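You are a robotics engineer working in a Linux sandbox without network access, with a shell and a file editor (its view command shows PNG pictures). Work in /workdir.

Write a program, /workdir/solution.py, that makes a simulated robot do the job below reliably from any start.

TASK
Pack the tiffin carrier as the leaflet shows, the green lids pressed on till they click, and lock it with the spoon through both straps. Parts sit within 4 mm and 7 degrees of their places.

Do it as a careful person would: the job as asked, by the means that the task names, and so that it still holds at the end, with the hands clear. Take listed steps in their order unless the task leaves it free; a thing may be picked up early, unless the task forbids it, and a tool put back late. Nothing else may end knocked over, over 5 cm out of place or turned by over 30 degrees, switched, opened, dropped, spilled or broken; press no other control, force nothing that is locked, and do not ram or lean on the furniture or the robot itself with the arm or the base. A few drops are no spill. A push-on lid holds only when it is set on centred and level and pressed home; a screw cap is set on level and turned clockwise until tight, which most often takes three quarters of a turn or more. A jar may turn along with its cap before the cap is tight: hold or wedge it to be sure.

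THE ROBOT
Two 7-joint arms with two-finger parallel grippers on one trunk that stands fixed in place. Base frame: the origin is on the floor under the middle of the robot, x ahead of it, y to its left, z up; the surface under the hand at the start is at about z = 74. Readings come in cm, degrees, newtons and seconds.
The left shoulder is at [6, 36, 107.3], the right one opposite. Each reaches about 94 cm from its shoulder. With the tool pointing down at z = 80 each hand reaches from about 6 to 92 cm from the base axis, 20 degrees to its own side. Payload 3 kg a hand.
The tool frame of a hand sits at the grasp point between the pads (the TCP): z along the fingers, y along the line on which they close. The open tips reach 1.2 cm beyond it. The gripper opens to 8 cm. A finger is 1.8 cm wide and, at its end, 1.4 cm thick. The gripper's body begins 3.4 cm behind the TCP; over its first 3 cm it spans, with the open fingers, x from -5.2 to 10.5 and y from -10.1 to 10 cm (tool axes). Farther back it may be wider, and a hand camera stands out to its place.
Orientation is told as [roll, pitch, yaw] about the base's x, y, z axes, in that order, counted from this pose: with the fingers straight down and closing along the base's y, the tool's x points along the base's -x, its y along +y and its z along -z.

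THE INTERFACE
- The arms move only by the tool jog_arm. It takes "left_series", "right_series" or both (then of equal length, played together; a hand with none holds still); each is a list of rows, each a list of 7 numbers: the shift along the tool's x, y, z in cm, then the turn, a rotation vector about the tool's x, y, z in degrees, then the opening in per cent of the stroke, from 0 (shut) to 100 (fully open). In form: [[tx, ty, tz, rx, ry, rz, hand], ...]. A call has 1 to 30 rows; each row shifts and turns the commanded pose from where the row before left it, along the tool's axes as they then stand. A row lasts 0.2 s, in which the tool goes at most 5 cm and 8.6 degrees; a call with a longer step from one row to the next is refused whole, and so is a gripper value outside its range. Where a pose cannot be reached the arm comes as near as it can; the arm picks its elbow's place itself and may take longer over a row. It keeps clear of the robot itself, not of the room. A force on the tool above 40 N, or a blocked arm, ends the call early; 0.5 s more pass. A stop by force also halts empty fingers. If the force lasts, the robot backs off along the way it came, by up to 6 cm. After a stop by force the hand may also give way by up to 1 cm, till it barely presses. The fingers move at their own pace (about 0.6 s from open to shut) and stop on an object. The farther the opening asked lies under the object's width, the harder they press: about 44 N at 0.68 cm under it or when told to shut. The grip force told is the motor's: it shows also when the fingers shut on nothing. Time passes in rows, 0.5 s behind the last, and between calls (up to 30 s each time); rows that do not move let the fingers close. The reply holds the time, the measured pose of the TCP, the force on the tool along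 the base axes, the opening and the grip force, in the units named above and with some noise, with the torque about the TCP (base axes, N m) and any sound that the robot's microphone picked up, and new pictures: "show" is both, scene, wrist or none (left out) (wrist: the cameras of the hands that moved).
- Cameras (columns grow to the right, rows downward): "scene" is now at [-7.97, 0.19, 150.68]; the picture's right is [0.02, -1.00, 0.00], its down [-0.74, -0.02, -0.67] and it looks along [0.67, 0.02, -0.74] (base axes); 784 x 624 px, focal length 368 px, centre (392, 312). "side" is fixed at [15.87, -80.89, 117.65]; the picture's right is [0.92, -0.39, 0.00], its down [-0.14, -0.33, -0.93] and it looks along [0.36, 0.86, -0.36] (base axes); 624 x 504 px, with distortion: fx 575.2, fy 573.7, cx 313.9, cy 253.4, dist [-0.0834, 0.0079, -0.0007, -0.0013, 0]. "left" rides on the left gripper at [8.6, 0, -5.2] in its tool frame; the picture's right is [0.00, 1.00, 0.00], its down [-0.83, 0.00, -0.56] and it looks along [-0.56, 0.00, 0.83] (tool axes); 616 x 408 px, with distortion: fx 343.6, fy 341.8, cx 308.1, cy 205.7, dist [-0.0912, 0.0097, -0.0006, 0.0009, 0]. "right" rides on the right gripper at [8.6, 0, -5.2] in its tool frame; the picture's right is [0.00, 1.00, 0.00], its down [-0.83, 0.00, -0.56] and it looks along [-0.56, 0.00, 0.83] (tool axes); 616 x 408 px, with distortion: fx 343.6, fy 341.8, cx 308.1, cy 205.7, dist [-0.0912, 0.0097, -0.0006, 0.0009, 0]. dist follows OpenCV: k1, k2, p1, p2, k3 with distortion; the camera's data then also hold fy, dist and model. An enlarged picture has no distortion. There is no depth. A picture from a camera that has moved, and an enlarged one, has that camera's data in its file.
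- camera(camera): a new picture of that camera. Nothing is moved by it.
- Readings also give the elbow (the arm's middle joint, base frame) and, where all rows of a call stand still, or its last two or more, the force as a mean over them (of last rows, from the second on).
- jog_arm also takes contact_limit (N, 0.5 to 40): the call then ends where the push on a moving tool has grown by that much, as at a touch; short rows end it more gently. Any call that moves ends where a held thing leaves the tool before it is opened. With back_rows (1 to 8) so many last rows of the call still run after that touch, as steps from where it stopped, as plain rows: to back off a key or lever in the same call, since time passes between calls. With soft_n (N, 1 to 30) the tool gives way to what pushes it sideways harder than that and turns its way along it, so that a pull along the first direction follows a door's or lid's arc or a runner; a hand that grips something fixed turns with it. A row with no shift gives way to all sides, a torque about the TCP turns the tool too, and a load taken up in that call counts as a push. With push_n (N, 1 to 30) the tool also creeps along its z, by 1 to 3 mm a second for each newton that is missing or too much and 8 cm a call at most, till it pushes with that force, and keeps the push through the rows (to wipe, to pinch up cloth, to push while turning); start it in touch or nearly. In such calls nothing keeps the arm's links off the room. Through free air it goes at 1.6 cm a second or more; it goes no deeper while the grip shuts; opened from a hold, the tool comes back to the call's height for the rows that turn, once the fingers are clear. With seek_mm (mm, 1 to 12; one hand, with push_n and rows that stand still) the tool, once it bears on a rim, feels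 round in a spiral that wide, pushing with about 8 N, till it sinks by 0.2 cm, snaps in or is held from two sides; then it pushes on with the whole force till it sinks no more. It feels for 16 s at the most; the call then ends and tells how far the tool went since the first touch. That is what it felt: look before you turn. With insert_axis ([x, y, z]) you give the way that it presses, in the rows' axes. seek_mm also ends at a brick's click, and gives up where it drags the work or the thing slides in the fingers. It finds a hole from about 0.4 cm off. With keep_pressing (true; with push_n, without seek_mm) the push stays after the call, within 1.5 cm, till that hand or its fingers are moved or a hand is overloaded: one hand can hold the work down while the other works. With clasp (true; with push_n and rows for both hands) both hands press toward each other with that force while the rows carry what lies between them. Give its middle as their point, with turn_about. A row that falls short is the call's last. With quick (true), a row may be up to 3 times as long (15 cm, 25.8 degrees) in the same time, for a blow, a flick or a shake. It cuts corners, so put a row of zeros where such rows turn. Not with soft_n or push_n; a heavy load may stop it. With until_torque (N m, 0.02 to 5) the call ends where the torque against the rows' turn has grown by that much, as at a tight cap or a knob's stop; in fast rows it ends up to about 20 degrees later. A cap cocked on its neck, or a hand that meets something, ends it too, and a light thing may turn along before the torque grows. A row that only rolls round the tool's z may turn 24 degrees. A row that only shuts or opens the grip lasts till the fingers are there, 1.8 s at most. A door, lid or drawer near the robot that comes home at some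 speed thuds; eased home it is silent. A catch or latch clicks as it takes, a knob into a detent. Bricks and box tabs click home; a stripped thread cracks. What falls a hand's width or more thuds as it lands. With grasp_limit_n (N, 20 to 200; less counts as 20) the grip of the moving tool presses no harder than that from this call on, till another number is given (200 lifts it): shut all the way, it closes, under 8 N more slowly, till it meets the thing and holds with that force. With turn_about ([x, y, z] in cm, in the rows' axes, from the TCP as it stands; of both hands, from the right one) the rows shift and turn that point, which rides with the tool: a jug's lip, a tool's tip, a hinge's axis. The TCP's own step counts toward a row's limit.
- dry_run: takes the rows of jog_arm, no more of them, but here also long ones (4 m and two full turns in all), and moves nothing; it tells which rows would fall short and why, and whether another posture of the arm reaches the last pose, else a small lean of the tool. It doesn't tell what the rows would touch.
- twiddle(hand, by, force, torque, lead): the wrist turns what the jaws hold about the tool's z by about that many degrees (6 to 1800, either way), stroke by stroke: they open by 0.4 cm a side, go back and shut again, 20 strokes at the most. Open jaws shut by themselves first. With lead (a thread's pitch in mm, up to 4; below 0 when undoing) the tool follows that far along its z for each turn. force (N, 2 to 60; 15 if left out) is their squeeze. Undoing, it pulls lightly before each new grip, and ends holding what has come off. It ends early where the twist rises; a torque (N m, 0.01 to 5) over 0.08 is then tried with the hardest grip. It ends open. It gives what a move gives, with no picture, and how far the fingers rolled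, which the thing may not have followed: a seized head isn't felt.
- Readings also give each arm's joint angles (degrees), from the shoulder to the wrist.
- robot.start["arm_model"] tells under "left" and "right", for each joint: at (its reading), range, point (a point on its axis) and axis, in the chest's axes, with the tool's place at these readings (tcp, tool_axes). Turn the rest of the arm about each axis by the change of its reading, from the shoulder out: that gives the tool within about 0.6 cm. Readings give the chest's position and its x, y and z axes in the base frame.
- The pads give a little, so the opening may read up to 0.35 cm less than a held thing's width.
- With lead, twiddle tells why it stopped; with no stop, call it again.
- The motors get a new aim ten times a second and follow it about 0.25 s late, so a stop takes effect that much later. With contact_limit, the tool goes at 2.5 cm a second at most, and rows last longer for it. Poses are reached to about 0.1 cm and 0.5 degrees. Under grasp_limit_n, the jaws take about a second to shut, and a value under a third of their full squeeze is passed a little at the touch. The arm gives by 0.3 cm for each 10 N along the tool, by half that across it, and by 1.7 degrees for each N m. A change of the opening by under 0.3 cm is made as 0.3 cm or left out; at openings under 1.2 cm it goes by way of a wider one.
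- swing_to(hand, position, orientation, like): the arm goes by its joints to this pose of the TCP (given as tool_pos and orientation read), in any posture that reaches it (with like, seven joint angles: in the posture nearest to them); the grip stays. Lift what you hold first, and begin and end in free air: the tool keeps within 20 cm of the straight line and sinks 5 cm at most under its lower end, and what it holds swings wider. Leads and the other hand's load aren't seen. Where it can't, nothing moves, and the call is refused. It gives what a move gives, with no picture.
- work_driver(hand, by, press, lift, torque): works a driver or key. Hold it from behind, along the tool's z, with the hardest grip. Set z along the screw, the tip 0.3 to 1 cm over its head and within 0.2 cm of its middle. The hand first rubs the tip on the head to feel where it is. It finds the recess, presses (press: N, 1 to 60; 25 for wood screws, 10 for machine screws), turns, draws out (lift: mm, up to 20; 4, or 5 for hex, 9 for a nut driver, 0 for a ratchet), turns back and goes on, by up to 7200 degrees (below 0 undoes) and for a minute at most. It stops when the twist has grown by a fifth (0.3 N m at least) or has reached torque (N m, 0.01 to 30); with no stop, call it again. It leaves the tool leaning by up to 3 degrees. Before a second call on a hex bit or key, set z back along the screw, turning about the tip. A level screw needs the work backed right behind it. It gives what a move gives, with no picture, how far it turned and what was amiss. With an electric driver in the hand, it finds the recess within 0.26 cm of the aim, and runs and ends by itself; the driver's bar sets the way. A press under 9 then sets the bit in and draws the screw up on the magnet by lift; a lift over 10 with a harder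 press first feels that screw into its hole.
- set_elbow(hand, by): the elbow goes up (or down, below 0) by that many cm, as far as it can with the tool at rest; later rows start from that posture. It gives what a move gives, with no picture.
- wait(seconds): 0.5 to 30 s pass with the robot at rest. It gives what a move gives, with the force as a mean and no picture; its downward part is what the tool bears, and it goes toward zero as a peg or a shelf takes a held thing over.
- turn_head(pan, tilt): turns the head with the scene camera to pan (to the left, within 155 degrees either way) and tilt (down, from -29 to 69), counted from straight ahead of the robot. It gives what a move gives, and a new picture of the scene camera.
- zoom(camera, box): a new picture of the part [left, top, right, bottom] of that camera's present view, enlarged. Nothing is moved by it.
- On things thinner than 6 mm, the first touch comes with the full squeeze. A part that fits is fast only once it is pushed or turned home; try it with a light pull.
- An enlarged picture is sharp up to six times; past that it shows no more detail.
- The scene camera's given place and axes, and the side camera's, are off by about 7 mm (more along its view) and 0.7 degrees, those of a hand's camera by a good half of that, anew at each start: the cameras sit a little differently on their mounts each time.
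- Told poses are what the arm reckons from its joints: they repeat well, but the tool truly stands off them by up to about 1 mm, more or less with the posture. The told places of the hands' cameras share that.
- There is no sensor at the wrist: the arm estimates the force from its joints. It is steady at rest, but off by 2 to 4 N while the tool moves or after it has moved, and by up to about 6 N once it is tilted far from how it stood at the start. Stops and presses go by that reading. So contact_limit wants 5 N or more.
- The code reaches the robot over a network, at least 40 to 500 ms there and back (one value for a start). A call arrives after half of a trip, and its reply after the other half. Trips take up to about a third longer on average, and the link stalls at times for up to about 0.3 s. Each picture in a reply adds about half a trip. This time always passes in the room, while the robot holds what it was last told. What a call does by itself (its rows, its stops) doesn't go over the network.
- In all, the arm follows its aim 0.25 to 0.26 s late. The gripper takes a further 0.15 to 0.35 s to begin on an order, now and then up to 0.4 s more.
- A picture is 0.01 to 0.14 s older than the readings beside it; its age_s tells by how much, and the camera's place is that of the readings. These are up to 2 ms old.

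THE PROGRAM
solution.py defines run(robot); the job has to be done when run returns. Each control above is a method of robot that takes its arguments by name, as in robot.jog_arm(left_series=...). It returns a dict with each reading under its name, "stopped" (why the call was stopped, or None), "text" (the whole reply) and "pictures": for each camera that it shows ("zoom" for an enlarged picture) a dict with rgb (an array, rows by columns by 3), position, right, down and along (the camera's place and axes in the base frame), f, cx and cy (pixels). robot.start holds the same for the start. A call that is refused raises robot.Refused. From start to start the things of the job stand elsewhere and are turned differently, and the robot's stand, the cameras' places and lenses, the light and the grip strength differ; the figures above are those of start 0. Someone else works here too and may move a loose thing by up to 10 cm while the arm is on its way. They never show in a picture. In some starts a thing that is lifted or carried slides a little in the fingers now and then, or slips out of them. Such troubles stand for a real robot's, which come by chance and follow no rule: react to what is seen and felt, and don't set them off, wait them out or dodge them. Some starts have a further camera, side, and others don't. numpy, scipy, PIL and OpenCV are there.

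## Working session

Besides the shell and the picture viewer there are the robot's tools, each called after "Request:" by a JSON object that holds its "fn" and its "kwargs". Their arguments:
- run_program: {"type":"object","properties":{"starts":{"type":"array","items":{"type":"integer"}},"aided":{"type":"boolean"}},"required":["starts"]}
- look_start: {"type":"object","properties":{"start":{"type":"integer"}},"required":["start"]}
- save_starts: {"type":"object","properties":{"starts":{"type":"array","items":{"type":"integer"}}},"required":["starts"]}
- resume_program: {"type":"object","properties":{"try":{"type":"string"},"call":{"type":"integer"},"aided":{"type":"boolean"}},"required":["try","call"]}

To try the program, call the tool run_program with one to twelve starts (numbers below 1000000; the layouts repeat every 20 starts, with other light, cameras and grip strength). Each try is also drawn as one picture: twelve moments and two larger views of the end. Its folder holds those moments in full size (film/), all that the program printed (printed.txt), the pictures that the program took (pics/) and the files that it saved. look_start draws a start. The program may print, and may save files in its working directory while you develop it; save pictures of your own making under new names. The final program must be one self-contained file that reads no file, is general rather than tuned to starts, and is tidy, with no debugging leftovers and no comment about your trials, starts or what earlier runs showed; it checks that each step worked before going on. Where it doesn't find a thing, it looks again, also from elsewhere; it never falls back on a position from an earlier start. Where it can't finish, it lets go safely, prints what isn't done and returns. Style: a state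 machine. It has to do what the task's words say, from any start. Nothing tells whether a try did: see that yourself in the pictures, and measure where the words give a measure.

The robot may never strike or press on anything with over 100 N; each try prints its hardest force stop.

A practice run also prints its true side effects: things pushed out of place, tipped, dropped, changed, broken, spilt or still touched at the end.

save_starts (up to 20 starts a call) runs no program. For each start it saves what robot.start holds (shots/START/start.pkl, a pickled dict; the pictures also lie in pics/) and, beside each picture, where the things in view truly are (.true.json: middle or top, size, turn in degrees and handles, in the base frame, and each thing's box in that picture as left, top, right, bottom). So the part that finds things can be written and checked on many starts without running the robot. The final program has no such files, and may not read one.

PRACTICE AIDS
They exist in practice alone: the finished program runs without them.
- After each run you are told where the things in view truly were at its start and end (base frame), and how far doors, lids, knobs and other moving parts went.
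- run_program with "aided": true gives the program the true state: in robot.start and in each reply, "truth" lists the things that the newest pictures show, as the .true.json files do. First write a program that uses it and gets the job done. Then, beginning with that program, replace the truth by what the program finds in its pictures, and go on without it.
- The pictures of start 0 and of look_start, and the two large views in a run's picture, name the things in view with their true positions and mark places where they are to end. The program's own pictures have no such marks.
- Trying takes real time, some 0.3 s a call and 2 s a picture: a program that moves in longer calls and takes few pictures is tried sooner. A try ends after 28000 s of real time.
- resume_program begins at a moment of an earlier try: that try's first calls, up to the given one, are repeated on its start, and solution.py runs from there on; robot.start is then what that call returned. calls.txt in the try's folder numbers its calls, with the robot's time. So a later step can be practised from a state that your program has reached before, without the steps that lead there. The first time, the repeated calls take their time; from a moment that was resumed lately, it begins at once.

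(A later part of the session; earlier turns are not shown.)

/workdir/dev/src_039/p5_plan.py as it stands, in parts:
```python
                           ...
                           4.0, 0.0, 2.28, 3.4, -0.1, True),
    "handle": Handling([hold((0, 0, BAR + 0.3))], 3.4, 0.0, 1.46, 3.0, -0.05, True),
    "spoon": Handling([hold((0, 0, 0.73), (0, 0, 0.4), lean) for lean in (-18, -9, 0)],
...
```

```bash
cd /workdir; cat > /tmp/e.py <<'EOF'
import re
p='src/p5_plan.py'
s=open(p).read()
old='3.4, 0.0, 1.46, 3.0, -0.05, True)'
assert s.count(old)==1
s=s.replace(old,'3.4, 0.0, 1.46, 3.0, 0.2, True)')
open(p,'w').write(s)
EOF
python3 /tmp/e.py; dev/build.sh final; awk 'length>100{print FILENAME": "FNR}' solution.py; python3 - <<'EOF'
import ast,collections,re
src=open('/workdir/solution.py').read()
t=ast.parse(src)
defs=set()
for n in ast.walk(t):
    if isinstance(n,(ast.FunctionDef,ast.ClassDef)): defs.add(n.name)
for n in t.body:
    if isinstance(n,ast.Assign):
        for tg in n.targets:
            for m in ast.walk(tg):
                if isinstance(m,ast.Name): defs.add(m.id)
    if isinstance(n,(ast.Import,ast.ImportFrom)):
        for a in n.names: defs.add(a.asname or a.name)
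for d in sorted(defs):
    c=len(re.findall(r'\b'+d+r'\b',src))
    if c<2: print('unused',d)
# unused locals / args
for f in ast.walk(t):
    if isinstance(f,ast.FunctionDef):
        st={m.id for m in ast.walk(f) if isinstance(m,ast.Name) and isinstance(m.ctx,ast.Store)}|{a.arg for a in f.args.args}
        ld={m.id for m in ast.walk(f) if isinstance(m,ast.Name) and isinstance(m.ctx,ast.Load)}
        u=st-ld-{'_','self'}
        if u: print(f.name,u)
attrs={m.attr for m in ast.walk(t) if isinstance(m,ast.Attribute) and isinstance(m.ctx,ast.Store)}
la={m.attr for m in ast.walk(t) if isinstance(m,ast.Attribute) and isinstance(m.ctx,ast.Load)}
print(attrs-la)
EOF
grep -n -i "truth\|open(\|trial\|earlier\|debug\|pickle\|start [0-9]" solution.py; cat src/p2_vision.py
```

```text
2068 solution.py
set()


# ---------------------------------------------------------------- seeing

# Bounds of log(red / green), log(blue / green) and brightness in a white-balanced picture,
# and the margin over which the match fades out.
COLOURS = {
    "steel": ((-0.16, 0.16), (-0.2, 0.2), (0.3, 9.0), 0.1),
    "white": ((-0.08, 0.2), (-0.32, 0.08), (0.45, 9.0), 0.1),
    "cream": ((-0.01, 0.2), (-0.32, -0.055), (0.2, 9.0), 0.035),
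    "black": ((-0.25, 0.25), (-0.3, 0.3), (-1.0, 0.36), 0.1),
    "paper": ((-0.16, 0.22), (-0.32, 0.16), (0.2, 9.0), 0.1),
    "red": ((0.2, 9.0), (-0.17, 0.25), (-1.0, 0.6), 0.1),
    "yellow": ((0.0, 0.32), (-9.0, -0.4), (0.25, 9.0), 0.1),
    "lime": ((-0.5, -0.03), (-9.0, -0.35), (0.12, 9.0), 0.1),
    "green": ((-9.0, -0.3), (-1.2, -0.12), (0.12, 9.0), 0.1),
}
DIRECTIONS = 12


class Camera:
    """A pinhole camera: its told pose, the correction of its mount and what is in its way."""

    def __init__(self, told, mount, hiders=(), focal=340.0, size=(616, 408)):
        self.told, self.mount, self.hiders = told, mount, hiders
        self.focal, self.centre = focal, np.array(size) / 2

    @property
    def pose(self):
        return self.told @ self.mount

    def project(self, points):
        """Pixels and depths of points."""
        local = apply(inverse(self.pose), points)
        depth = np.maximum(local[..., 2], 0.5)
        return local[..., :2] * (self.focal / depth[..., None]) + self.centre, depth

    def sees(self, points, things):
        """Which of the points none of the things hides."""
        seen = np.ones(len(points), bool)
        for thing in (*things, *self.hiders):
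            seen[seen] = ~thing.hides(points[seen], self.pose[:3, 3])
        return seen

    def edges(self, thing, others, spacing=3.0):
        """The thing's edges that nothing hides: points, pixels, normals and pixels per cm."""
        eye = self.pose[:3, 3]
        distance = np.linalg.norm(thing.middle - eye)
        points, directions = thing.shape.edges(apply(inverse(thing.pose), eye),
                                               spacing * distance / self.focal)
        points, directions = apply(thing.pose, points), directions @ thing.pose[:3, :3].T
        seen = np.linalg.norm(np.cross(directions, unit(points - eye)), axis=1) > 0.12
        seen[seen] = self.sees(points[seen], (thing, *others))
        points, directions = points[seen], directions[seen]
        pixels, depth = self.project(points)
        normals = unit(self.project(points + 0.01 * directions)[0] - pixels)[:, ::-1] * (1, -1)
        slant = -(normals * (pixels - self.centre)).sum(axis=1) / self.focal
        rates = np.c_[normals, slant] @ self.pose[:3, :3].T * (self.focal / depth)[:, None]
        return points, pixels, normals, rates

    def share(self, thing, others):
        """How much of the thing's edges it would see, of those that face it."""
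        pixels = self.edges(thing, others, 9.0)[1]
        whole = Camera(self.told, self.mount, (), self.focal).edges(thing, (), 9.0)[1]
        return (np.abs(pixels - self.centre) < self.centre).all(axis=1).sum() / (len(whole) + 1)


class View(Camera):
    """A picture without distortion, with its edges and colours."""

    def __init__(self, picture, mount, hiders=()):
        told = shift(*picture["position"])
        axes = np.array([picture["right"], picture["down"], picture["along"]], float).T
        told[:3, :3] = Rotation.from_matrix(axes).as_matrix()
        super().__init__(told, mount, hiders, picture["f"])
        self.centre = np.array([picture["cx"], picture["cy"]]) - 0.5
        image = picture["rgb"]
        valid = np.ones(image.shape[:2], np.uint8)
        if "dist" in picture:
            image, valid = self.undistort(picture, valid)
        self.valid = cv2.erode(valid, np.ones((5, 5)), borderValue=0) > 0
        self.rgb = self.balance(cv2.GaussianBlur(np.float32(image), (0, 0), 0.7))
        lab = cv2.cvtColor(np.clip(0.75 * self.rgb, 0, 1), cv2.COLOR_RGB2Lab)
        lab[..., 1:] *= 0.7
        dx, dy = (cv2.Scharr(lab, -1, *order) / 32 for order in ((1, 0), (0, 1)))
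        self.tensor = np.dstack([(a * b).sum(axis=2) for a, b in ((dx, dx), (dx, dy), (dy, dy))])
        self.cache = {}

    def undistort(self, picture, valid):
        height, width = valid.shape
        size = int(width * 1.1), int(height * 1.1)
        (cx, cy), f = self.centre, self.focal
        old = np.array([[f, 0, cx], [0, picture["fy"], cy], [0, 0, 1]])
        self.centre = np.array(size) / 2
        new = np.array([[f, 0, self.centre[0]], [0, f, self.centre[1]], [0, 0, 1]])
        maps = cv2.initUndistortRectifyMap(old, np.array(picture["dist"], float), None, new, size,
                                           cv2.CV_32FC1)
        return (cv2.remap(picture["rgb"], *maps, cv2.INTER_CUBIC, borderMode=cv2.BORDER_REPLICATE),
                cv2.remap(valid, *maps, cv2.INTER_NEAREST))

    def balance(self, image):
        """Scales the colours so that the palest things that are not burnt out come out white."""
        pixels = image[::3, ::3][self.valid[::3, ::3]]
        pixels = pixels[pixels.max(axis=1) < 245]
        pale = pixels.min(axis=1)
        return image / pixels[pale >= np.percentile(pale, 97)].mean(axis=0)

    def make_grey(self, points):
        """Balances the colours anew, so that most of these points come out grey."""
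        tint = np.median(unit(self.rgb[self.index(self.project(points)[0])]), axis=0)
        self.rgb = self.rgb * (tint.mean() / tint)
        self.cache = {}

    def index(self, pixels):
        """Rows and columns of pixels; those outside land on the picture's blank border."""
        height, width = self.valid.shape
        return (np.clip(pixels[..., 1] + 0.5, 0, height - 1).astype(int),
                np.clip(pixels[..., 0] + 0.5, 0, width - 1).astype(int))

    def colour(self, name):
        """How well each pixel has that colour, from 0 to 1."""
        if name not in self.cache:
            red, green, blue = cv2.split(cv2.blur(np.maximum(self.rgb, 0.0), (3, 3)) + 0.03)
            values = np.log(red / green), np.log(blue / green), green
            match = np.float32(self.valid)
            *bounds, margin = COLOURS[name]
            for value, (low, high) in zip(values, bounds):
                match *= np.clip(np.minimum(value - low, high - value) / margin + 1, 0, 1)
            self.cache[name] = match
        return self.cache[name]

    @staticmethod
    def strength(tensor, normal):
        """How clear an edge across the normal is, from 0 to 1, and its contrast."""
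        nx, ny = normal
        xx, xy, yy = np.moveaxis(tensor, -1, 0)
        energy = np.maximum(xx * nx * nx + 2 * xy * nx * ny + yy * ny * ny, 0.0)
        contrast = np.sqrt(energy)
        aligned = energy / (xx + yy + 0.05)
        return aligned * aligned * aligned * energy / (energy + 4.0), contrast

    def edge_maps(self, slack):
        """For each direction, the clearest edge within slack pixels."""
        if 0 not in self.cache:
            normals = np.float32(circle(1.0, 0.0, count=2 * DIRECTIONS)[:DIRECTIONS, :2])
            self.cache[0] = [np.uint8(255 * self.strength(self.tensor, n)[0]) for n in normals]
        if slack not in self.cache:
            reach = cv2.getStructuringElement(cv2.MORPH_ELLIPSE, (2 * slack + 1,) * 2)
            self.cache[slack] = np.array([cv2.dilate(m, reach) * self.valid for m in self.cache[0]])
        return self.cache[slack]

    def peaks(self, pixels, normals, reach):
        """The picture's edges along each normal: their offsets and their clarity."""
        offsets = np.arange(-reach - 1, reach + 1.5, 1.0)
        spots = np.float32(pixels[:, None] + offsets[:, None] * normals[:, None])
        tensor = cv2.remap(self.tensor, spots, None, cv2.INTER_LINEAR)
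        clarity, contrast = self.strength(tensor, normals.T[:, :, None])
        before, here, after = contrast[:, :-2], contrast[:, 1:-1], contrast[:, 2:]
        top = (here > before) & (here >= after) & self.valid[self.index(spots[:, 1:-1])]
        fine = 0.5 * (before - after) / np.where(top, before - 2 * here + after, 1.0)
        return offsets[1:-1] + top * fine, top * clarity[:, 1:-1]


class Match:
    """A thing's edges in a view, and the picture's edges near them."""

    def __init__(self, view, thing, others, reach):
        self.view, self.thing, self.others = view, thing, others
        points, pixels, normals, rates = view.edges(thing, others)
        inside = view.valid[view.index(pixels)]
        self.points, self.rates = points[inside], rates[inside]
        self.count = len(self.points)
        self.offsets = self.clarity = np.zeros((0, 1))
        if self.count:
            self.offsets, self.clarity = view.peaks(pixels[inside], normals[inside], reach)

    def pull(self, moved, spread):
        """Where the nearby edges draw each point, and how surely."""
        weights = self.clarity * np.exp(-0.5 * ((self.offsets - moved[:, None]) / spread) ** 2)
        total = weights.sum(axis=1) + 1e-9
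        return (weights * self.offsets).sum(axis=1) / total, np.minimum(total, 1.0)

    def slopes(self, pose):
        """Pixels across each edge per cm and per degree, along and about the pose's axes."""
        arms = np.radians(np.cross(self.points - pose[:3, 3], self.rates))
        return np.c_[self.rates @ pose[:3, :3], arms @ pose[:3, :3]]

    @property
    def quality(self):
        """The share of the edges in sight that the picture shows."""
        return self.pull(np.zeros(self.count), 1.2)[1].sum() / (self.count + 10)

    @property
    def likeness(self):
        """How well the edges and the colours in sight show, from 0 to 1."""
        view, score = self.view, self.quality
        for colour, points in self.thing.shape.colours:
            points = apply(self.thing.pose, points)
            index = view.index(view.project(points)[0])
            seen = view.valid[index] & view.sees(points, self.others)
            if seen.any():
                score *= 0.4 + 0.6 * view.colour(colour)[index][seen].mean()
        return score


def nudge(twist):
    return shift(*twist[:3]) @ turn(*twist[3:])


def fit(sightings, freedom, others=(), mounts=(), reaches=(6, 3, 2)):
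    """Moves things, and corrects camera mounts, till their edges lie on the pictures' edges.

    sightings: (view, thing) pairs. freedom: for each thing that may move, how far it is likely
    to be off along and about its own axes. mounts: (mount, freedom) pairs; a mount is changed
    in place. Returns a Match for each sighting.
    """
    loose = [thing.pose for thing in freedom] + [mount for mount, _ in mounts]
    scale = np.concatenate([*freedom.values(), *(spread for _, spread in mounts)])
    slots = {id(pose): slice(6 * i, 6 * i + 6) for i, pose in enumerate(loose)}
    things = list(dict.fromkeys([thing for _, thing in sightings] + list(others)))
    done = np.zeros(len(scale))
    for reach in (*reaches, None):
        matches = [Match(view, thing, [t for t in things if t is not thing], reach or 3)
                   for view, thing in sightings]
        if reach is None:
            return matches
        blocks = []
        for match in matches:
            block = np.zeros((match.count, len(scale)))
            if id(match.thing.pose) in slots:
                block[:, slots[id(match.thing.pose)]] = match.slopes(match.thing.pose)
            if id(match.view.mount) in slots:
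                block[:, slots[id(match.view.mount)]] = -match.slopes(match.view.pose)
            blocks.append(block * scale)
        step = np.zeros(len(scale))
        for spread in np.geomspace(max(reach / 2, 1.0), max(reach / 6, 0.8), 6):
            left, right = np.eye(len(scale)), -done.copy()
            for match, block in zip(matches, blocks):
                target, weight = match.pull(block @ step, spread)
                weighted = block.T * (weight / (1.0 + spread ** 2))
                left += weighted @ block
                right += weighted @ target
            step = np.linalg.solve(left, right)
        done += step
        for pose in loose:
            pose[:] = pose @ nudge((step * scale)[slots[id(pose)]])


def grid(xs, ys, step):
    xs, ys = np.meshgrid(*(np.arange(low, high + step / 2, step) for low, high in (xs, ys)))
    return np.c_[xs.ravel(), ys.ravel(), np.zeros(xs.size)]


def colour_score(view, colour, points, offsets=np.zeros((1, 3))):
    """The share of the points that have the colour, with them shifted by each of the offsets."""
    pixels = view.project(points + offsets[:, None])[0]
    return view.colour(colour)[view.index(pixels)].mean(axis=1)


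def blobs(view, thing, count=8):
    """Places on the thing's level where a patch of its colour and size shows, the best first."""
    colour, inside, around = thing.shape.blob
    level = thing.pose.copy()
    level[:2, 3] = 0.0
    places = grid((24, 96), (-72, 60), 0.6)
    scores = colour_score(view, colour, apply(level, inside), places)
    places, scores = places[scores > 0.4], scores[scores > 0.4]
    scores *= 1.0 - colour_score(view, colour, apply(level, around), places)
    found = []
    while len(found) < count and scores.max(initial=0.0) > 0.3:
        best = places[scores.argmax()]
        found.append(shift(*best) @ level)
        scores[np.linalg.norm(places - best, axis=1) < 3.5] = 0.0
    return found


def sweep(view, thing, others, radius, yaws=(0.0,)):
    """The pose within radius of the thing's, turned by one of yaws, that suits the edges best."""
    step = min(radius / 6, 0.6)
    offsets = grid((-radius, radius), (-radius, radius), step)
    distance = np.linalg.norm(thing.pose[:3, 3] - view.pose[:3, 3])
    maps = view.edge_maps(int(np.clip(round(0.5 * step * view.focal / distance), 1, 6)))
    best, pose = -1.0, thing.pose
    for yaw in yaws:
        turned = thing.at(thing.pose @ turn(z=yaw))
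        points, _, normals, _ = view.edges(turned, others)
        few = slice(None, None, len(points) // 160 + 1)
        bins = np.floor(np.arctan2(normals[few, 1], normals[few, 0]) / np.pi * DIRECTIONS)
        pixels = view.project(points[few] + offsets[:, None])[0]
        scores = maps[(bins.astype(int) % DIRECTIONS, *view.index(pixels))].sum(axis=1)
        scores = scores * (1.0 - 0.05 * (offsets ** 2).sum(axis=1) / radius ** 2) / (len(bins) + 3)
        if scores.max() > best:
            best, pose = scores.max(), shift(*offsets[scores.argmax()]) @ turned.pose
    return pose


def standing(thing, slack=0.4, twist=3.0):
    """The freedom of a thing that stands on a known level."""
    return [slack, slack, 0.02, 0.02, 0.02, twist if thing.shape.period else 0.01]


def covers(view, other, thing):
    """Whether the patch that the thing would show is taken up by the other."""
    patch = apply(thing.pose, thing.shape.blob[1])
    if other.name == "leaflet":
        return other.hides(patch, view.pose[:3, 3]).mean() > 0.7
    outline = cv2.convexHull(np.float32(view.project(other.room[::5])[0]))
    return np.mean([cv2.pointPolygonTest(outline, tuple(pixel), False) > 0
                    for pixel in view.project(patch)[0]]) > 0.7


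def refine(view, thing, others, radius=1.0, twist=3.0):
    """Lays a standing thing onto its picture near where it is thought to be."""
    yaws = np.linspace(-twist, twist, 5 + 2 * int(twist / 5)) if thing.shape.period else (0.0,)
    thing.pose = sweep(view, thing, others, radius, yaws)
    if radius > 2.0:
        return refine(view, thing, others)
    return fit([(view, thing)], {thing: standing(thing)}, others, reaches=(5, 3))[0]


def detect(views, thing, others):
    """Things of this one's kind that stand on its level, as (likeness, thing)."""
    shape = thing.shape
    radius = 3.0 if thing.name in (*FIXTURES, "handle", "carrier") else 1.5
    nearby = grid((-radius, radius), (-radius, radius), 0.5)
    found = []
    for view in views:
        for pose in blobs(view, thing):
            seed = thing.at(pose)
            if any(covers(view, other, seed) for other in others if other.name != "carrier"):
                continue
            yaws = np.arange(0.0, shape.period or 1.0, 5.0) - shape.period / 2
            if thing.name in FIXTURES:
                yaws = np.arange(-24.0, 25.0, 3.0)
            for colour, points in shape.spots:
                yaws = [yaw for yaw in yaws if colour_score(
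                    view, colour, apply(pose @ turn(z=yaw), points), nearby).max() > 0.55]
            if len(yaws):
                seed.pose = sweep(view, seed, others, radius, yaws)
                found.append((refine(view, seed, others, 0.8).likeness, seed))
    return found
```

```bash
cd /workdir; cp -r src dev/src_040; md5sum solution.py; tail -5 solution.py
```

```text
24c11732ce4801f4f4b9cdd0890b21c3  solution.py
        print("Not done:", ", ".join(step.name for step in self.todo) or "nothing")


def run(robot):
    Job(robot).run()
```

Request:
{"fn": "run_program", "kwargs": {"starts": [143,144,145,146,147,148,149,150,151,152,153,154]}}

```text
start 143: the program ran to its end; ended at 1041 s after 573 calls; force stops 0; side effects: none; picture: runs/040_start143/film.png
truly, at the start (base frame, cm): tiffin carrier frame middle [50.1, -17.9, 83.3], turned 94.0 degrees; rice tin middle [36.5, 2.4, 77.0], turned -93.0 degrees; small inner plate middle [54.0, -54.5, 75.2], turned -90.0 degrees; empty tiffin tin middle [37.3, 18.8, 77.0], turned -93.0 degrees; empty tiffin tin middle [52.1, 1.6, 77.0], turned -93.0 degrees; tiffin lid middle [52.8, 18.0, 75.6], turned -93.0 degrees; tiffin handle middle [57.3, -39.7, 77.3], turned -103.0 degrees; long locking spoon middle [33.3, -45.8, 75.7], turned -90.0 degrees; chutney pot middle [40.3, -34.7, 75.7], turned -90.0 degrees; small white idli middle [44.0, -50.6, 75.5], turned -179.0 degrees; chutney pot middle [40.3, -42.2, 75.7], turned -90.0 degrees; small white idli middle [41.8, -57.2, 75.5], turned -90.0 degrees; green pot lid middle [48.1, -34.7, 74.9], turned -90.0 degrees; green pot lid middle [48.7, -43.2, 74.9], turned -70.0 degrees; lunch tray middle [44.8, -45.7, 74.9], turned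 -90.0 degrees; tin tray middle [44.7, 10.2, 74.7], turned -93.0 degrees
truly, at the end (base frame, cm): tiffin carrier frame middle [50.1, -17.9, 83.3], turned 93.0 degrees; rice tin middle [50.1, -17.9, 77.0], turned -88.0 degrees; small inner plate middle [50.1, -17.9, 78.0], turned -61.0 degrees; empty tiffin tin middle [50.1, -17.9, 86.2], turned -87.0 degrees; empty tiffin tin middle [50.1, -17.8, 81.6], turned -87.0 degrees; tiffin lid middle [50.1, -17.9, 89.4], turned 147.0 degrees; tiffin handle middle [50.1, -17.9, 93.7], turned -87.0 degrees; long locking spoon middle [50.1, -20.1, 91.1], turned -87.0 degrees; chutney pot middle [50.1, -20.4, 80.9], turned -102.0 degrees; small white idli middle [50.3, -20.4, 85.3], turned -131.0 degrees; chutney pot middle [49.9, -15.4, 80.9], turned -147.0 degrees; small white idli middle [50.0, -15.3, 85.3], turned -86.0 degrees; green pot lid middle [49.9, -15.4, 82.2], turned -117.0 degrees; green pot lid middle [50.2, -20.3, 82.3], turned 141.0 degrees; yellow t-shirt middle [50.4, 56.7, 76.8], its own corners (two of the hem, then the upper outer ends) [[48.1, 51.6, 74.1], [42.6, 61.8, 74.2], [42.2, 61.1, 74.2], [55.1, 54.3, 74.1]], the middle of its top edge [56.2, 61.5, 74.5], 19% lying open; lunch tray middle [44.8, -45.7, 74.9], turned -90.0 degrees
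The carrier is packed and locked.

start 144: the program ran to its end; ended at 1210 s after 587 calls; force stops 0; side effects: none; picture: runs/040_start144/film.png
truly, at the start (base frame, cm): tiffin carrier frame middle [67.5, 0.6, 83.3], turned -91.0 degrees; rice tin middle [51.3, 20.1, 77.0], turned -93.0 degrees; small inner plate middle [69.1, -34.7, 75.2], turned -92.0 degrees; empty tiffin tin middle [52.0, 36.4, 77.0], turned -93.0 degrees; empty tiffin tin middle [67.0, 18.3, 77.0], turned -21.0 degrees; tiffin lid middle [69.8, 36.8, 75.6], turned -168.0 degrees; tiffin handle middle [72.2, -20.1, 77.3], turned 71.0 degrees; long locking spoon middle [48.7, -25.3, 75.7], turned -92.0 degrees; chutney pot middle [56.1, -14.4, 75.7], turned -92.0 degrees; small white idli middle [59.0, -29.2, 75.5], turned -83.0 degrees; chutney pot middle [55.9, -21.9, 75.7], turned -92.0 degrees; small white idli middle [56.8, -36.9, 75.5], turned -92.0 degrees; green pot lid middle [63.9, -14.7, 74.9], turned -92.0 degrees; green pot lid middle [63.7, -22.2, 74.9], turned -92.0 degrees; tin tray middle [59.4, 27.9, 74.7], turned -93.0 degrees; lunch tray middle [60.2, -25.6, 74.9], turned -92.0 degrees
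truly, at the end (base frame, cm): tiffin carrier frame middle [67.5, 0.6, 83.3], turned -93.0 degrees; rice tin middle [67.5, 0.5, 77.0], turned -93.0 degrees; small inner plate middle [67.5, 0.5, 78.0], turned -66.0 degrees; empty tiffin tin middle [67.5, 0.6, 81.6], turned 87.0 degrees; empty tiffin tin middle [67.5, 0.5, 86.2], turned 87.0 degrees; tiffin lid middle [67.5, 0.5, 89.4], turned 114.0 degrees; tiffin handle middle [67.5, 0.6, 93.7], turned 87.0 degrees; long locking spoon middle [67.3, -1.5, 91.1], turned -93.0 degrees; chutney pot middle [67.3, -1.8, 80.9], turned -95.0 degrees; small white idli middle [67.6, 3.1, 85.3], turned 139.0 degrees; chutney pot middle [67.6, 3.2, 80.9], turned 27.0 degrees; small white idli middle [67.3, -2.0, 85.3], turned -95.0 degrees; green pot lid middle [67.3, -1.8, 82.3], turned 54.0 degrees; green pot lid middle [67.6, 3.2, 82.2], turned 40.0 degrees
The carrier is packed and locked.

start 145: the program ran to its end; ended at 1195 s after 661 calls; force stops 0; side effects: none; picture: runs/040_start145/film.png
truly, at the start (base frame, cm): tiffin carrier frame middle [46.8, -14.8, 83.3], turned 135.0 degrees; rice tin middle [42.0, 4.1, 77.0], turned -90.0 degrees; small inner plate middle [59.0, -49.5, 75.2], turned -90.0 degrees; empty tiffin tin middle [42.0, 20.5, 77.0], turned -90.0 degrees; empty tiffin tin middle [57.6, 4.1, 77.0], turned -90.0 degrees; tiffin lid middle [59.4, 22.7, 75.6], turned 2.0 degrees; tiffin handle middle [60.8, -33.9, 77.3], turned -90.0 degrees; long locking spoon middle [38.3, -40.8, 75.7], turned -90.0 degrees; chutney pot middle [45.3, -29.7, 75.7], turned -90.0 degrees; small white idli middle [46.8, -44.7, 75.5], turned -90.0 degrees; chutney pot middle [45.3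, -37.2, 75.7], turned -90.0 degrees; small white idli middle [46.8, -52.2, 75.5], turned -90.0 degrees; green pot lid middle [53.1, -29.7, 74.9], turned -90.0 degrees; green pot lid middle [54.8, -39.0, 74.9], turned 171.0 degrees; lunch tray middle [49.8, -40.7, 74.9], turned -90.0 degrees; tin tray middle [49.8, 12.3, 74.7], turned -90.0 degrees
truly, at the end (base frame, cm): tiffin carrier frame middle [46.8, -14.7, 83.3], turned 134.0 degrees; rice tin middle [46.7, -14.6, 77.0], turned 133.0 degrees; small inner plate middle [46.8, -14.7, 78.0], turned 177.0 degrees; empty tiffin tin middle [46.7, -14.7, 86.2], turned -46.0 degrees; empty tiffin tin middle [46.8, -14.6, 81.6], turned -46.0 degrees; tiffin lid middle [46.8, -14.7, 89.4], turned -14.0 degrees; tiffin handle middle [46.8, -14.6, 93.7], turned -46.0 degrees; long locking spoon middle [48.4, -16.3, 91.1], turned -46.0 degrees; chutney pot middle [45.0, -12.8, 80.9], turned 149.0 degrees; small white idli middle [45.1, -13.0, 85.3], turned 164.0 degrees; chutney pot middle [48.6, -16.5, 80.9], turned 74.0 degrees; small white idli middle [48.5, -16.6, 85.3], turned -46.0 degrees; green pot lid middle [45.0, -12.8, 82.3], turned 119.0 degrees; green pot lid middle [48.6, -16.5, 82.3], turned 125.0 degrees; yellow t-shirt middle [55.4, 61.7, 76.8], its own corners (two of the hem, then the upper outer ends) [[53.1, 56.6, 74.1], [47.6, 66.8, 74.2], [47.2, 66.1, 74.2], [60.1, 59.3, 74.1]], the middle of its top edge [61.2, 66.5, 74.5], 19% lying open; lunch tray middle [49.8, -40.7, 74.9], turned -90.0 degrees
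The empty tin slipped out of the hand.
The empty tin slipped out of the hand.
The carrier is packed and locked.

start 146: the program ran to its end; ended at 1133 s after 639 calls; force stops 0; side effects: none; picture: runs/040_start146/film.png
truly, at the start (base frame, cm): tiffin carrier frame middle [53.8, -10.6, 83.3], turned 19.0 degrees; rice tin middle [37.4, 10.2, 77.0], turned -93.0 degrees; small inner plate middle [54.0, -44.5, 75.2], turned -90.0 degrees; empty tiffin tin middle [38.3, 26.5, 77.0], turned -93.0 degrees; empty tiffin tin middle [53.0, 9.3, 77.0], turned -93.0 degrees; tiffin lid middle [53.8, 25.7, 75.6], turned -93.0 degrees; tiffin handle middle [55.8, -28.9, 77.3], turned -90.0 degrees; long locking spoon middle [33.3, -35.8, 75.7], turned -90.0 degrees; chutney pot middle [40.3, -24.7, 75.7], turned -90.0 degrees; small white idli middle [41.8, -39.7, 75.5], turned -90.0 degrees; chutney pot middle [40.3, -32.2, 75.7], turned -90.0 degrees; small white idli middle [41.8, -47.2, 75.5], turned -90.0 degrees; green pot lid middle [48.1, -24.7, 74.9], turned -90.0 degrees; green pot lid middle [48.1, -32.2, 74.9], turned -90.0 degrees; lunch tray middle [44.8, -35.7, 74.9], turned -90.0 degrees; tin tray middle [45.6, 17.9, 74.7], turned -93.0 degrees
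truly, at the end (base frame, cm): tiffin carrier frame middle [54.2, -10.5, 83.3], turned 20.0 degrees; rice tin middle [54.3, -10.4, 77.0], turned 20.0 degrees; small inner plate middle [54.2, -10.5, 78.0], turned 50.0 degrees; empty tiffin tin middle [54.3, -10.5, 86.2], turned -160.0 degrees; empty tiffin tin middle [54.3, -10.5, 81.6], turned -160.0 degrees; tiffin lid middle [54.3, -10.6, 89.4], turned -76.0 degrees; tiffin handle middle [54.2, -10.5, 93.7], turned -160.0 degrees; long locking spoon middle [52.3, -11.2, 91.1], turned -160.0 degrees; chutney pot middle [52.0, -11.4, 80.9], turned -176.0 degrees; small white idli middle [56.7, -9.7, 85.3], turned 65.0 degrees; chutney pot middle [56.8, -9.7, 80.9], turned 140.0 degrees; small white idli middle [51.8, -11.5, 85.3], turned 19.0 degrees; green pot lid middle [52.0, -11.4, 82.3], turned -175.0 degrees; green pot lid middle [56.8, -9.7, 82.3], turned -129.0 degrees; yellow t-shirt middle [50.4, 66.7, 76.8], its own corners (two of the hem, then the upper outer ends) [[48.1, 61.6, 74.1], [42.6, 71.8, 74.2], [42.2, 71.1, 74.2], [55.1, 64.3, 74.1]], the middle of its top edge [56.2, 71.5, 74.5], 19% lying open; lunch tray middle [44.8, -35.7, 74.9], turned -90.0 degrees
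The spoon did not go home.
The carrier is packed and locked.

start 147: the program ran to its end; ended at 1041 s after 596 calls; force stops 0; side effects: none; picture: runs/040_start147/film.png
truly, at the start (base frame, cm): tiffin carrier frame middle [64.3, -4.4, 83.3], turned -7.0 degrees; rice tin middle [51.5, 17.2, 77.0], turned -94.0 degrees; small inner plate middle [67.5, -39.0, 75.2], turned -94.0 degrees; empty tiffin tin middle [52.5, 33.6, 77.0], turned -94.0 degrees; empty tiffin tin middle [66.6, 14.1, 77.0], turned -67.0 degrees; tiffin lid middle [68.1, 32.6, 75.6], turned -94.0 degrees; tiffin handle middle [70.5, -23.5, 77.3], turned -94.0 degrees; long locking spoon middle [47.5, -28.8, 75.7], turned -94.0 degrees; chutney pot middle [55.3, -18.2, 75.7], turned -94.0 degrees; small white idli middle [81.5, -38.2, 75.1], turned 1.0 degrees; chutney pot middle [55.9, -30.5, 75.7], turned 25.0 degrees; small white idli middle [55.1, -40.7, 75.5], turned -94.0 degrees; green pot lid middle [63.1, -18.8, 74.9], turned -94.0 degrees; green pot lid middle [62.5, -26.3, 74.9], turned -94.0 degrees; lunch tray middle [59.0, -29.5, 74.9], turned -94.0 degrees; tin tray middle [59.8, 24.9, 74.7], turned -94.0 degrees
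truly, at the end (base frame, cm): tiffin carrier frame middle [64.3, -4.3, 83.3], turned -7.0 degrees; rice tin middle [64.4, -4.3, 77.0], turned 173.0 degrees; small inner plate middle [64.3, -4.3, 78.0], turned 18.0 degrees; empty tiffin tin middle [64.3, -4.3, 81.6], turned 173.0 degrees; empty tiffin tin middle [64.3, -4.2, 86.2], turned -7.0 degrees; tiffin lid middle [64.3, -4.2, 89.4], turned 63.0 degrees; tiffin handle middle [64.4, -4.2, 93.7], turned 173.0 degrees; long locking spoon middle [62.3, -4.0, 91.1], turned 173.0 degrees; chutney pot middle [61.7, -4.1, 80.9], turned -178.0 degrees; small white idli middle [66.8, -4.6, 85.3], turned -8.0 degrees; chutney pot middle [66.7, -4.6, 80.9], turned 167.0 degrees; small white idli middle [61.8, -3.9, 85.3], turned 168.0 degrees; green pot lid middle [61.7, -4.1, 82.2], turned 153.0 degrees; green pot lid middle [66.7, -4.6, 82.2], turned -103.0 degrees
The carrier is packed and locked.

start 148: the program ran to its end; ended at 1241 s after 711 calls; force stops 0; side effects: none; picture: runs/040_start148/film.png
truly, at the start (base frame, cm): tiffin carrier frame middle [62.3, -6.0, 83.3], turned 21.0 degrees; rice tin middle [52.2, 14.0, 77.0], turned -92.0 degrees; small inner plate middle [69.0, -44.5, 75.2], turned -90.0 degrees; empty tiffin tin middle [52.9, 30.4, 77.0], turned -92.0 degrees; empty tiffin tin middle [67.7, 13.3, 77.0], turned -92.0 degrees; tiffin lid middle [68.9, 28.1, 75.6], turned 6.0 degrees; tiffin handle middle [70.8, -28.9, 77.3], turned -90.0 degrees; long locking spoon middle [48.3, -35.8, 75.7], turned -90.0 degrees; chutney pot middle [55.3, -24.7, 75.7], turned -90.0 degrees; small white idli middle [56.8, -39.7, 75.5], turned -90.0 degrees; chutney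 pot middle [80.7, -40.8, 75.3], turned 10.0 degrees; small white idli middle [56.8, -47.2, 75.5], turned -90.0 degrees; green pot lid middle [63.1, -24.7, 74.9], turned -90.0 degrees; green pot lid middle [63.1, -32.2, 74.9], turned -90.0 degrees; lunch tray middle [59.8, -35.7, 74.9], turned -90.0 degrees; tin tray middle [60.3, 21.8, 74.7], turned -92.0 degrees
truly, at the end (base frame, cm): tiffin carrier frame middle [62.2, -5.9, 83.3], turned 18.0 degrees; rice tin middle [62.3, -5.9, 77.0], turned -162.0 degrees; small inner plate middle [62.4, -5.9, 78.0], turned -132.0 degrees; empty tiffin tin middle [62.3, -5.9, 81.6], turned 18.0 degrees; empty tiffin tin middle [62.3, -6.0, 86.2], turned -162.0 degrees; tiffin lid middle [62.3, -6.1, 89.4], turned -167.0 degrees; tiffin handle middle [62.3, -5.9, 93.7], turned -162.0 degrees; long locking spoon middle [60.2, -6.5, 91.1], turned -162.0 degrees; chutney pot middle [64.8, -5.1, 80.9], turned 3.0 degrees; small white idli middle [59.9, -6.7, 85.3], turned -133.0 degrees; chutney pot middle [59.9, -6.5, 80.9], turned -168.0 degrees; small white idli middle [64.8, -5.1, 85.3], turned 17.0 degrees; green pot lid middle [59.9, -6.5, 82.3], turned -178.0 degrees; green pot lid middle [64.8, -5.1, 82.2], turned -43.0 degrees
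The tiffin lid slipped out of the hand.
The handle did not go home.
The handle did not go home.
The handle did not go home.
The carrier is packed and locked.

start 149: the program ran to its end; ended at 1283 s after 685 calls; force stops 0; side effects: none; picture: runs/040_start149/film.png
truly, at the start (base frame, cm): tiffin carrier frame middle [63.1, -1.7, 83.3], turned 2.0 degrees; rice tin middle [46.4, 16.6, 77.0], turned -85.0 degrees; small inner plate middle [64.0, -39.5, 75.2], turned -90.0 degrees; empty tiffin tin middle [44.9, 33.0, 77.0], turned -85.0 degrees; empty tiffin tin middle [61.9, 18.0, 77.0], turned -85.0 degrees; tiffin lid middle [62.8, 33.6, 75.6], turned 22.0 degrees; tiffin handle middle [65.8, -23.9, 77.3], turned -90.0 degrees; long locking spoon middle [43.3, -30.8, 75.7], turned -90.0 degrees; chutney pot middle [50.3, -19.7, 75.7], turned -90.0 degrees; small white idli middle [76.0, -33.1, 75.1], turned -121.0 degrees; chutney pot middle [50.3, -27.2, 75.7], turned -90.0 degrees; small white idli middle [51.8, -42.2, 75.5], turned -90.0 degrees; green pot lid middle [58.1, -19.7, 74.9], turned -90.0 degrees; green pot lid middle [58.1, -27.2, 74.9], turned -90.0 degrees; lunch tray middle [54.8, -30.7, 74.9], turned -90.0 degrees; tin tray middle [53.4, 25.5, 74.7], turned -85.0 degrees
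truly, at the end (base frame, cm): tiffin carrier frame middle [66.1, -1.7, 83.3], turned 2.0 degrees; rice tin middle [66.2, -1.8, 77.0], turned 2.0 degrees; small inner plate middle [66.3, -1.7, 78.0], turned -148.0 degrees; empty tiffin tin middle [66.1, -1.7, 86.2], turned 2.0 degrees; empty tiffin tin middle [66.1, -1.7, 81.6], turned -178.0 degrees; tiffin lid middle [66.1, -1.7, 89.4], turned -126.0 degrees; tiffin handle middle [66.0, -1.8, 93.7], turned -178.0 degrees; long locking spoon middle [64.0, -1.8, 91.1], turned -178.0 degrees; chutney pot middle [63.7, -1.9, 80.9], turned 167.0 degrees; small white idli middle [63.5, -1.7, 85.3], turned -75.0 degrees; chutney pot middle [68.6, -1.8, 80.9], turned 120.0 degrees; small white idli middle [68.6, -1.6, 85.3], turned 1.0 degrees; green pot lid middle [63.7, -1.9, 82.2], turned 166.0 degrees; green pot lid middle [68.6, -1.8, 82.2], turned -74.0 degrees; yellow t-shirt middle [60.4, 71.7, 76.8], its own corners (two of the hem, then the upper outer ends) [[58.1, 66.6, 74.1], [52.6, 76.8, 74.2], [52.2, 76.1, 74.2], [65.1, 69.3, 74.1]], the middle of its top edge [66.2, 76.5, 74.5], 19% lying open
The spoon did not go home.
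The spoon did not go home.
The spoon did not go home.
The spoon did not go home.
The carrier is packed and locked.

start 150: the program ran to its end; ended at 1042 s after 590 calls; force stops 1, the hardest at 41 N; side effects: none; picture: runs/040_start150/film.png
truly, at the start (base frame, cm): tiffin carrier frame middle [50.5, -4.5, 83.3], turned -108.0 degrees; rice tin middle [37.0, 14.1, 77.0], turned -90.0 degrees; small inner plate middle [54.0, -39.5, 75.2], turned -90.0 degrees; empty tiffin tin middle [37.0, 30.5, 77.0], turned -90.0 degrees; empty tiffin tin middle [51.8, 17.2, 77.0], turned -94.0 degrees; tiffin lid middle [53.3, 32.9, 75.6], turned 110.0 degrees; tiffin handle middle [55.8, -23.9, 77.3], turned -90.0 degrees; long locking spoon middle [33.3, -30.8, 75.7], turned -90.0 degrees; chutney pot middle [40.3, -19.7, 75.7], turned -90.0 degrees; small white idli middle [41.8, -34.7, 75.5], turned -90.0 degrees; chutney pot middle [40.5, -25.6, 75.7], turned -171.0 degrees; small white idli middle [41.8, -42.2, 75.5], turned -90.0 degrees; green pot lid middle [48.1, -19.7, 74.9], turned -90.0 degrees; green pot lid middle [48.1, -27.2, 74.9], turned -90.0 degrees; lunch tray middle [44.8, -30.7, 74.9], turned -90.0 degrees; tiffin leaflet middle [76.5, -5.0, 87.3], turned -95.0 degrees
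truly, at the end (base frame, cm): tiffin carrier frame middle [50.5, -4.5, 83.3], turned -108.0 degrees; rice tin middle [50.6, -4.5, 77.0], turned -108.0 degrees; small inner plate middle [50.5, -4.5, 78.0], turned -79.0 degrees; empty tiffin tin middle [50.6, -4.5, 86.2], turned -108.0 degrees; empty tiffin tin middle [50.6, -4.5, 81.6], turned -108.0 degrees; tiffin lid middle [50.5, -4.5, 89.4], turned -118.0 degrees; tiffin handle middle [50.5, -4.6, 93.7], turned -108.0 degrees; long locking spoon middle [50.0, -6.5, 91.1], turned -108.0 degrees; chutney pot middle [51.5, -2.2, 80.9], turned -119.0 degrees; small white idli middle [51.4, -2.1, 85.3], turned 42.0 degrees; chutney pot middle [49.9, -6.8, 80.9], turned -130.0 degrees; small white idli middle [49.9, -6.8, 85.3], turned 72.0 degrees; green pot lid middle [49.9, -6.8, 82.3], turned 27.0 degrees; green pot lid middle [51.5, -2.2, 82.2], turned -49.0 degrees; yellow t-shirt middle [50.4, 71.7, 76.8], its own corners (two of the hem, then the upper outer ends) [[48.1, 66.6, 74.1], [42.6, 76.8, 74.2], [42.2, 76.1, 74.2], [55.1, 69.3, 74.1]], the middle of its top edge [56.2, 76.5, 74.5], 19% lying open
The inner plate slipped out of the hand.
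The carrier is packed and locked.

start 151: the program ran to its end; ended at 995 s after 547 calls; force stops 0; side effects: none; picture: runs/040_start151/film.png
truly, at the start (base frame, cm): tiffin carrier frame middle [62.7, -3.0, 83.3], turned -162.0 degrees; rice tin middle [47.0, 14.1, 77.0], turned -90.0 degrees; small inner plate middle [65.4, -39.3, 75.2], turned -150.0 degrees; empty tiffin tin middle [47.0, 30.5, 77.0], turned -90.0 degrees; empty tiffin tin middle [62.6, 14.1, 77.0], turned -90.0 degrees; tiffin lid middle [60.4, 32.9, 75.6], turned -2.0 degrees; tiffin handle middle [65.8, -23.9, 77.3], turned -90.0 degrees; long locking spoon middle [43.3, -30.8, 75.7], turned -90.0 degrees; chutney pot middle [50.3, -19.7, 75.7], turned -90.0 degrees; small white idli middle [50.3, -35.1, 75.5], turned 11.0 degrees; chutney pot middle [50.3, -27.2, 75.7], turned -90.0 degrees; small white idli middle [51.8, -42.2, 75.5], turned -90.0 degrees; green pot lid middle [58.1, -19.7, 74.9], turned -90.0 degrees; green pot lid middle [58.1, -27.2, 74.9], turned -90.0 degrees; lunch tray middle [54.8, -30.7, 74.9], turned -90.0 degrees; tin tray middle [54.8, 22.3, 74.7], turned -90.0 degrees
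truly, at the end (base frame, cm): tiffin carrier frame middle [62.6, -3.0, 83.3], turned -162.0 degrees; rice tin middle [62.6, -3.0, 77.0], turned -162.0 degrees; small inner plate middle [62.6, -3.1, 78.0], turned -129.0 degrees; empty tiffin tin middle [62.7, -3.1, 86.2], turned -162.0 degrees; empty tiffin tin middle [62.6, -3.0, 81.6], turned 18.0 degrees; tiffin lid middle [62.6, -3.0, 89.4], turned -59.0 degrees; tiffin handle middle [62.6, -2.9, 93.7], turned -162.0 degrees; long locking spoon middle [60.6, -3.5, 91.1], turned -162.0 degrees; chutney pot middle [60.3, -3.9, 80.9], turned -148.0 degrees; small white idli middle [65.0, -2.4, 85.3], turned 134.0 degrees; chutney pot middle [65.0, -2.2, 80.9], turned 137.0 degrees; small white idli middle [60.2, -3.9, 85.3], turned -164.0 degrees; green pot lid middle [65.0, -2.2, 82.3], turned 2.0 degrees; green pot lid middle [60.2, -3.8, 82.3], turned 123.0 degrees; yellow t-shirt middle [60.4, 71.7, 76.8], its own corners (two of the hem, then the upper outer ends) [[58.1, 66.6, 74.1], [52.6, 76.8, 74.2], [52.2, 76.1, 74.2], [65.1, 69.3, 74.1]], the middle of its top edge [66.2, 76.5, 74.5], 19% lying open
The carrier is packed and locked.

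start 152: the program ran to its end; ended at 1103 s after 608 calls; force stops 0; side effects: none; picture: runs/040_start152/film.png
truly, at the start (base frame, cm): tiffin carrier frame middle [54.8, -10.1, 83.3], turned 99.0 degrees; rice tin middle [44.3, 9.4, 77.0], turned -95.0 degrees; small inner plate middle [64.0, -44.5, 75.2], turned -90.0 degrees; empty tiffin tin middle [45.8, 25.8, 77.0], turned -95.0 degrees; empty tiffin tin middle [59.9, 8.1, 77.0], turned -95.0 degrees; tiffin lid middle [63.6, 26.3, 75.6], turned 141.0 degrees; tiffin handle middle [65.8, -28.9, 77.3], turned -90.0 degrees; long locking spoon middle [43.3, -35.8, 75.7], turned -90.0 degrees; chutney pot middle [50.3, -24.7, 75.7], turned -90.0 degrees; small white idli middle [51.8, -39.7, 75.5], turned -90.0 degrees; chutney pot middle [50.3, -32.2, 75.7], turned -90.0 degrees; small white idli middle [51.8, -47.2, 75.5], turned -90.0 degrees; green pot lid middle [58.1, -24.7, 74.9], turned -90.0 degrees; green pot lid middle [58.1, -32.2, 74.9], turned -90.0 degrees; lunch tray middle [54.8, -35.7, 74.9], turned -90.0 degrees; tin tray middle [52.8, 16.9, 74.7], turned -95.0 degrees
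truly, at the end (base frame, cm): tiffin carrier frame middle [54.9, -10.1, 83.3], turned 100.0 degrees; rice tin middle [54.9, -10.0, 77.0], turned -80.0 degrees; small inner plate middle [54.9, -10.0, 78.0], turned 131.0 degrees; empty tiffin tin middle [54.9, -10.0, 86.2], turned -81.0 degrees; empty tiffin tin middle [54.8, -9.9, 81.6], turned -80.0 degrees; tiffin lid middle [54.9, -10.1, 89.4], turned 45.0 degrees; tiffin handle middle [54.9, -10.1, 93.7], turned -80.0 degrees; long locking spoon middle [55.1, -12.1, 91.1], turned -80.0 degrees; chutney pot middle [55.2, -12.3, 80.9], turned 85.0 degrees; small white idli middle [55.3, -12.5, 85.3], turned -51.0 degrees; chutney pot middle [54.3, -7.5, 80.9], turned -109.0 degrees; small white idli middle [54.5, -7.4, 85.3], turned 100.0 degrees; green pot lid middle [54.3, -7.5, 82.2], turned -124.0 degrees; green pot lid middle [55.3, -12.3, 82.3], turned 130.0 degrees; yellow t-shirt middle [60.4, 66.7, 76.8], its own corners (two of the hem, then the upper outer ends) [[58.1, 61.6, 74.1], [52.6, 71.8, 74.2], [52.2, 71.1, 74.2], [65.1, 64.3, 74.1]], the middle of its top edge [66.2, 71.5, 74.5], 19% lying open
The carrier is packed and locked.

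start 153: the program ran to its end; ended at 1285 s after 600 calls; force stops 0; side effects: none; picture: runs/040_start153/film.png
truly, at the start (base frame, cm): tiffin carrier frame middle [53.3, -12.0, 83.3], turned -96.0 degrees; rice tin middle [42.9, 4.5, 77.0], turned -90.0 degrees; small inner plate middle [59.0, -44.5, 75.2], turned -90.0 degrees; empty tiffin tin middle [43.0, 20.9, 77.0], turned -90.0 degrees; empty tiffin tin middle [58.5, 4.4, 77.0], turned -90.0 degrees; tiffin lid middle [58.6, 20.8, 75.6], turned -90.0 degrees; tiffin handle middle [60.8, -28.9, 77.3], turned -90.0 degrees; long locking spoon middle [38.3, -35.8, 75.7], turned -90.0 degrees; chutney pot middle [45.3, -24.7, 75.7], turned -90.0 degrees; small white idli middle [49.3, -39.9, 75.5], turned -50.0 degrees; chutney pot middle [72.2, -37.4, 75.3], turned -97.0 degrees; small white idli middle [46.8, -47.2, 75.5], turned -90.0 degrees; green pot lid middle [53.1, -24.7, 74.9], turned -90.0 degrees; green pot lid middle [55.0, -32.4, 74.9], turned 76.0 degrees; tin tray middle [50.7, 12.7, 74.7], turned -90.0 degrees; lunch tray middle [49.8, -35.7, 74.9], turned -90.0 degrees
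truly, at the end (base frame, cm): tiffin carrier frame middle [53.3, -12.0, 83.3], turned -97.0 degrees; rice tin middle [53.3, -11.9, 77.0], turned -97.0 degrees; small inner plate middle [53.4, -12.0, 78.0], turned -6.0 degrees; empty tiffin tin middle [53.4, -11.9, 86.2], turned -97.0 degrees; empty tiffin tin middle [53.4, -11.9, 81.6], turned -97.0 degrees; tiffin lid middle [53.4, -12.0, 89.4], turned 128.0 degrees; tiffin handle middle [53.5, -11.9, 93.7], turned -97.0 degrees; long locking spoon middle [53.2, -14.1, 91.1], turned -97.0 degrees; chutney pot middle [53.2, -14.4, 80.9], turned 99.0 degrees; small white idli middle [53.7, -9.3, 85.3], turned 168.0 degrees; chutney pot middle [53.6, -9.4, 80.9], turned -92.0 degrees; small white idli middle [53.1, -14.5, 85.3], turned -96.0 degrees; green pot lid middle [53.2, -14.4, 82.3], turned 55.0 degrees; green pot lid middle [53.7, -9.4, 82.3], turned 160.0 degrees; yellow t-shirt middle [55.4, 66.7, 76.8], its own corners (two of the hem, then the upper outer ends) [[53.1, 61.6, 74.1], [47.6, 71.8, 74.2], [47.2, 71.1, 74.2], [60.1, 64.3, 74.1]], the middle of its top edge [61.2, 71.5, 74.5], 19% lying open
The carrier is packed and locked.

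start 154: the program ran to its end; ended at 1228 s after 680 calls; force stops 0; side effects: none; picture: runs/040_start154/film.png
truly, at the start (base frame, cm): tiffin carrier frame middle [68.2, -14.7, 83.3], turned 71.0 degrees; rice tin middle [52.5, 5.2, 77.0], turned -93.0 degrees; small inner plate middle [69.0, -49.5, 75.2], turned -90.0 degrees; empty tiffin tin middle [53.2, 21.6, 77.0], turned -93.0 degrees; empty tiffin tin middle [66.2, 2.2, 77.0], turned 85.0 degrees; tiffin lid middle [71.1, 20.4, 75.6], turned 135.0 degrees; tiffin handle middle [70.8, -33.9, 77.3], turned -90.0 degrees; long locking spoon middle [48.3, -40.8, 75.7], turned -90.0 degrees; chutney pot middle [55.3, -29.7, 75.7], turned -90.0 degrees; small white idli middle [80.9, -48.6, 75.1], turned -67.0 degrees; chutney pot middle [56.7, -40.3, 75.7], turned 115.0 degrees; small white idli middle [56.8, -52.2, 75.5], turned -90.0 degrees; green pot lid middle [63.1, -29.7, 74.9], turned -90.0 degrees; green pot lid middle [63.1, -37.2, 74.9], turned -90.0 degrees; lunch tray middle [59.8, -40.7, 74.9], turned -90.0 degrees; tin tray middle [60.7, 13.1, 74.7], turned -93.0 degrees
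truly, at the end (base frame, cm): tiffin carrier frame middle [68.2, -14.7, 83.3], turned 71.0 degrees; rice tin middle [68.3, -14.7, 77.0], turned -110.0 degrees; small inner plate middle [68.3, -14.7, 78.0], turned -95.0 degrees; empty tiffin tin middle [68.2, -14.7, 86.2], turned -109.0 degrees; empty tiffin tin middle [68.3, -14.7, 81.6], turned 71.0 degrees; tiffin lid middle [68.2, -14.6, 89.4], turned -69.0 degrees; tiffin handle middle [68.3, -14.7, 93.7], turned -109.0 degrees; long locking spoon middle [67.5, -16.7, 91.1], turned -110.0 degrees; chutney pot middle [67.3, -17.2, 80.9], turned -111.0 degrees; small white idli middle [69.1, -12.2, 85.3], turned 20.0 degrees; chutney pot middle [69.1, -12.4, 80.9], turned 26.0 degrees; small white idli middle [67.4, -17.1, 85.3], turned -109.0 degrees; green pot lid middle [67.3, -17.2, 82.2], turned 25.0 degrees; green pot lid middle [69.1, -12.4, 82.2], turned -78.0 degrees
The chutney pot slipped out of the hand.
The carrier is packed and locked.
```

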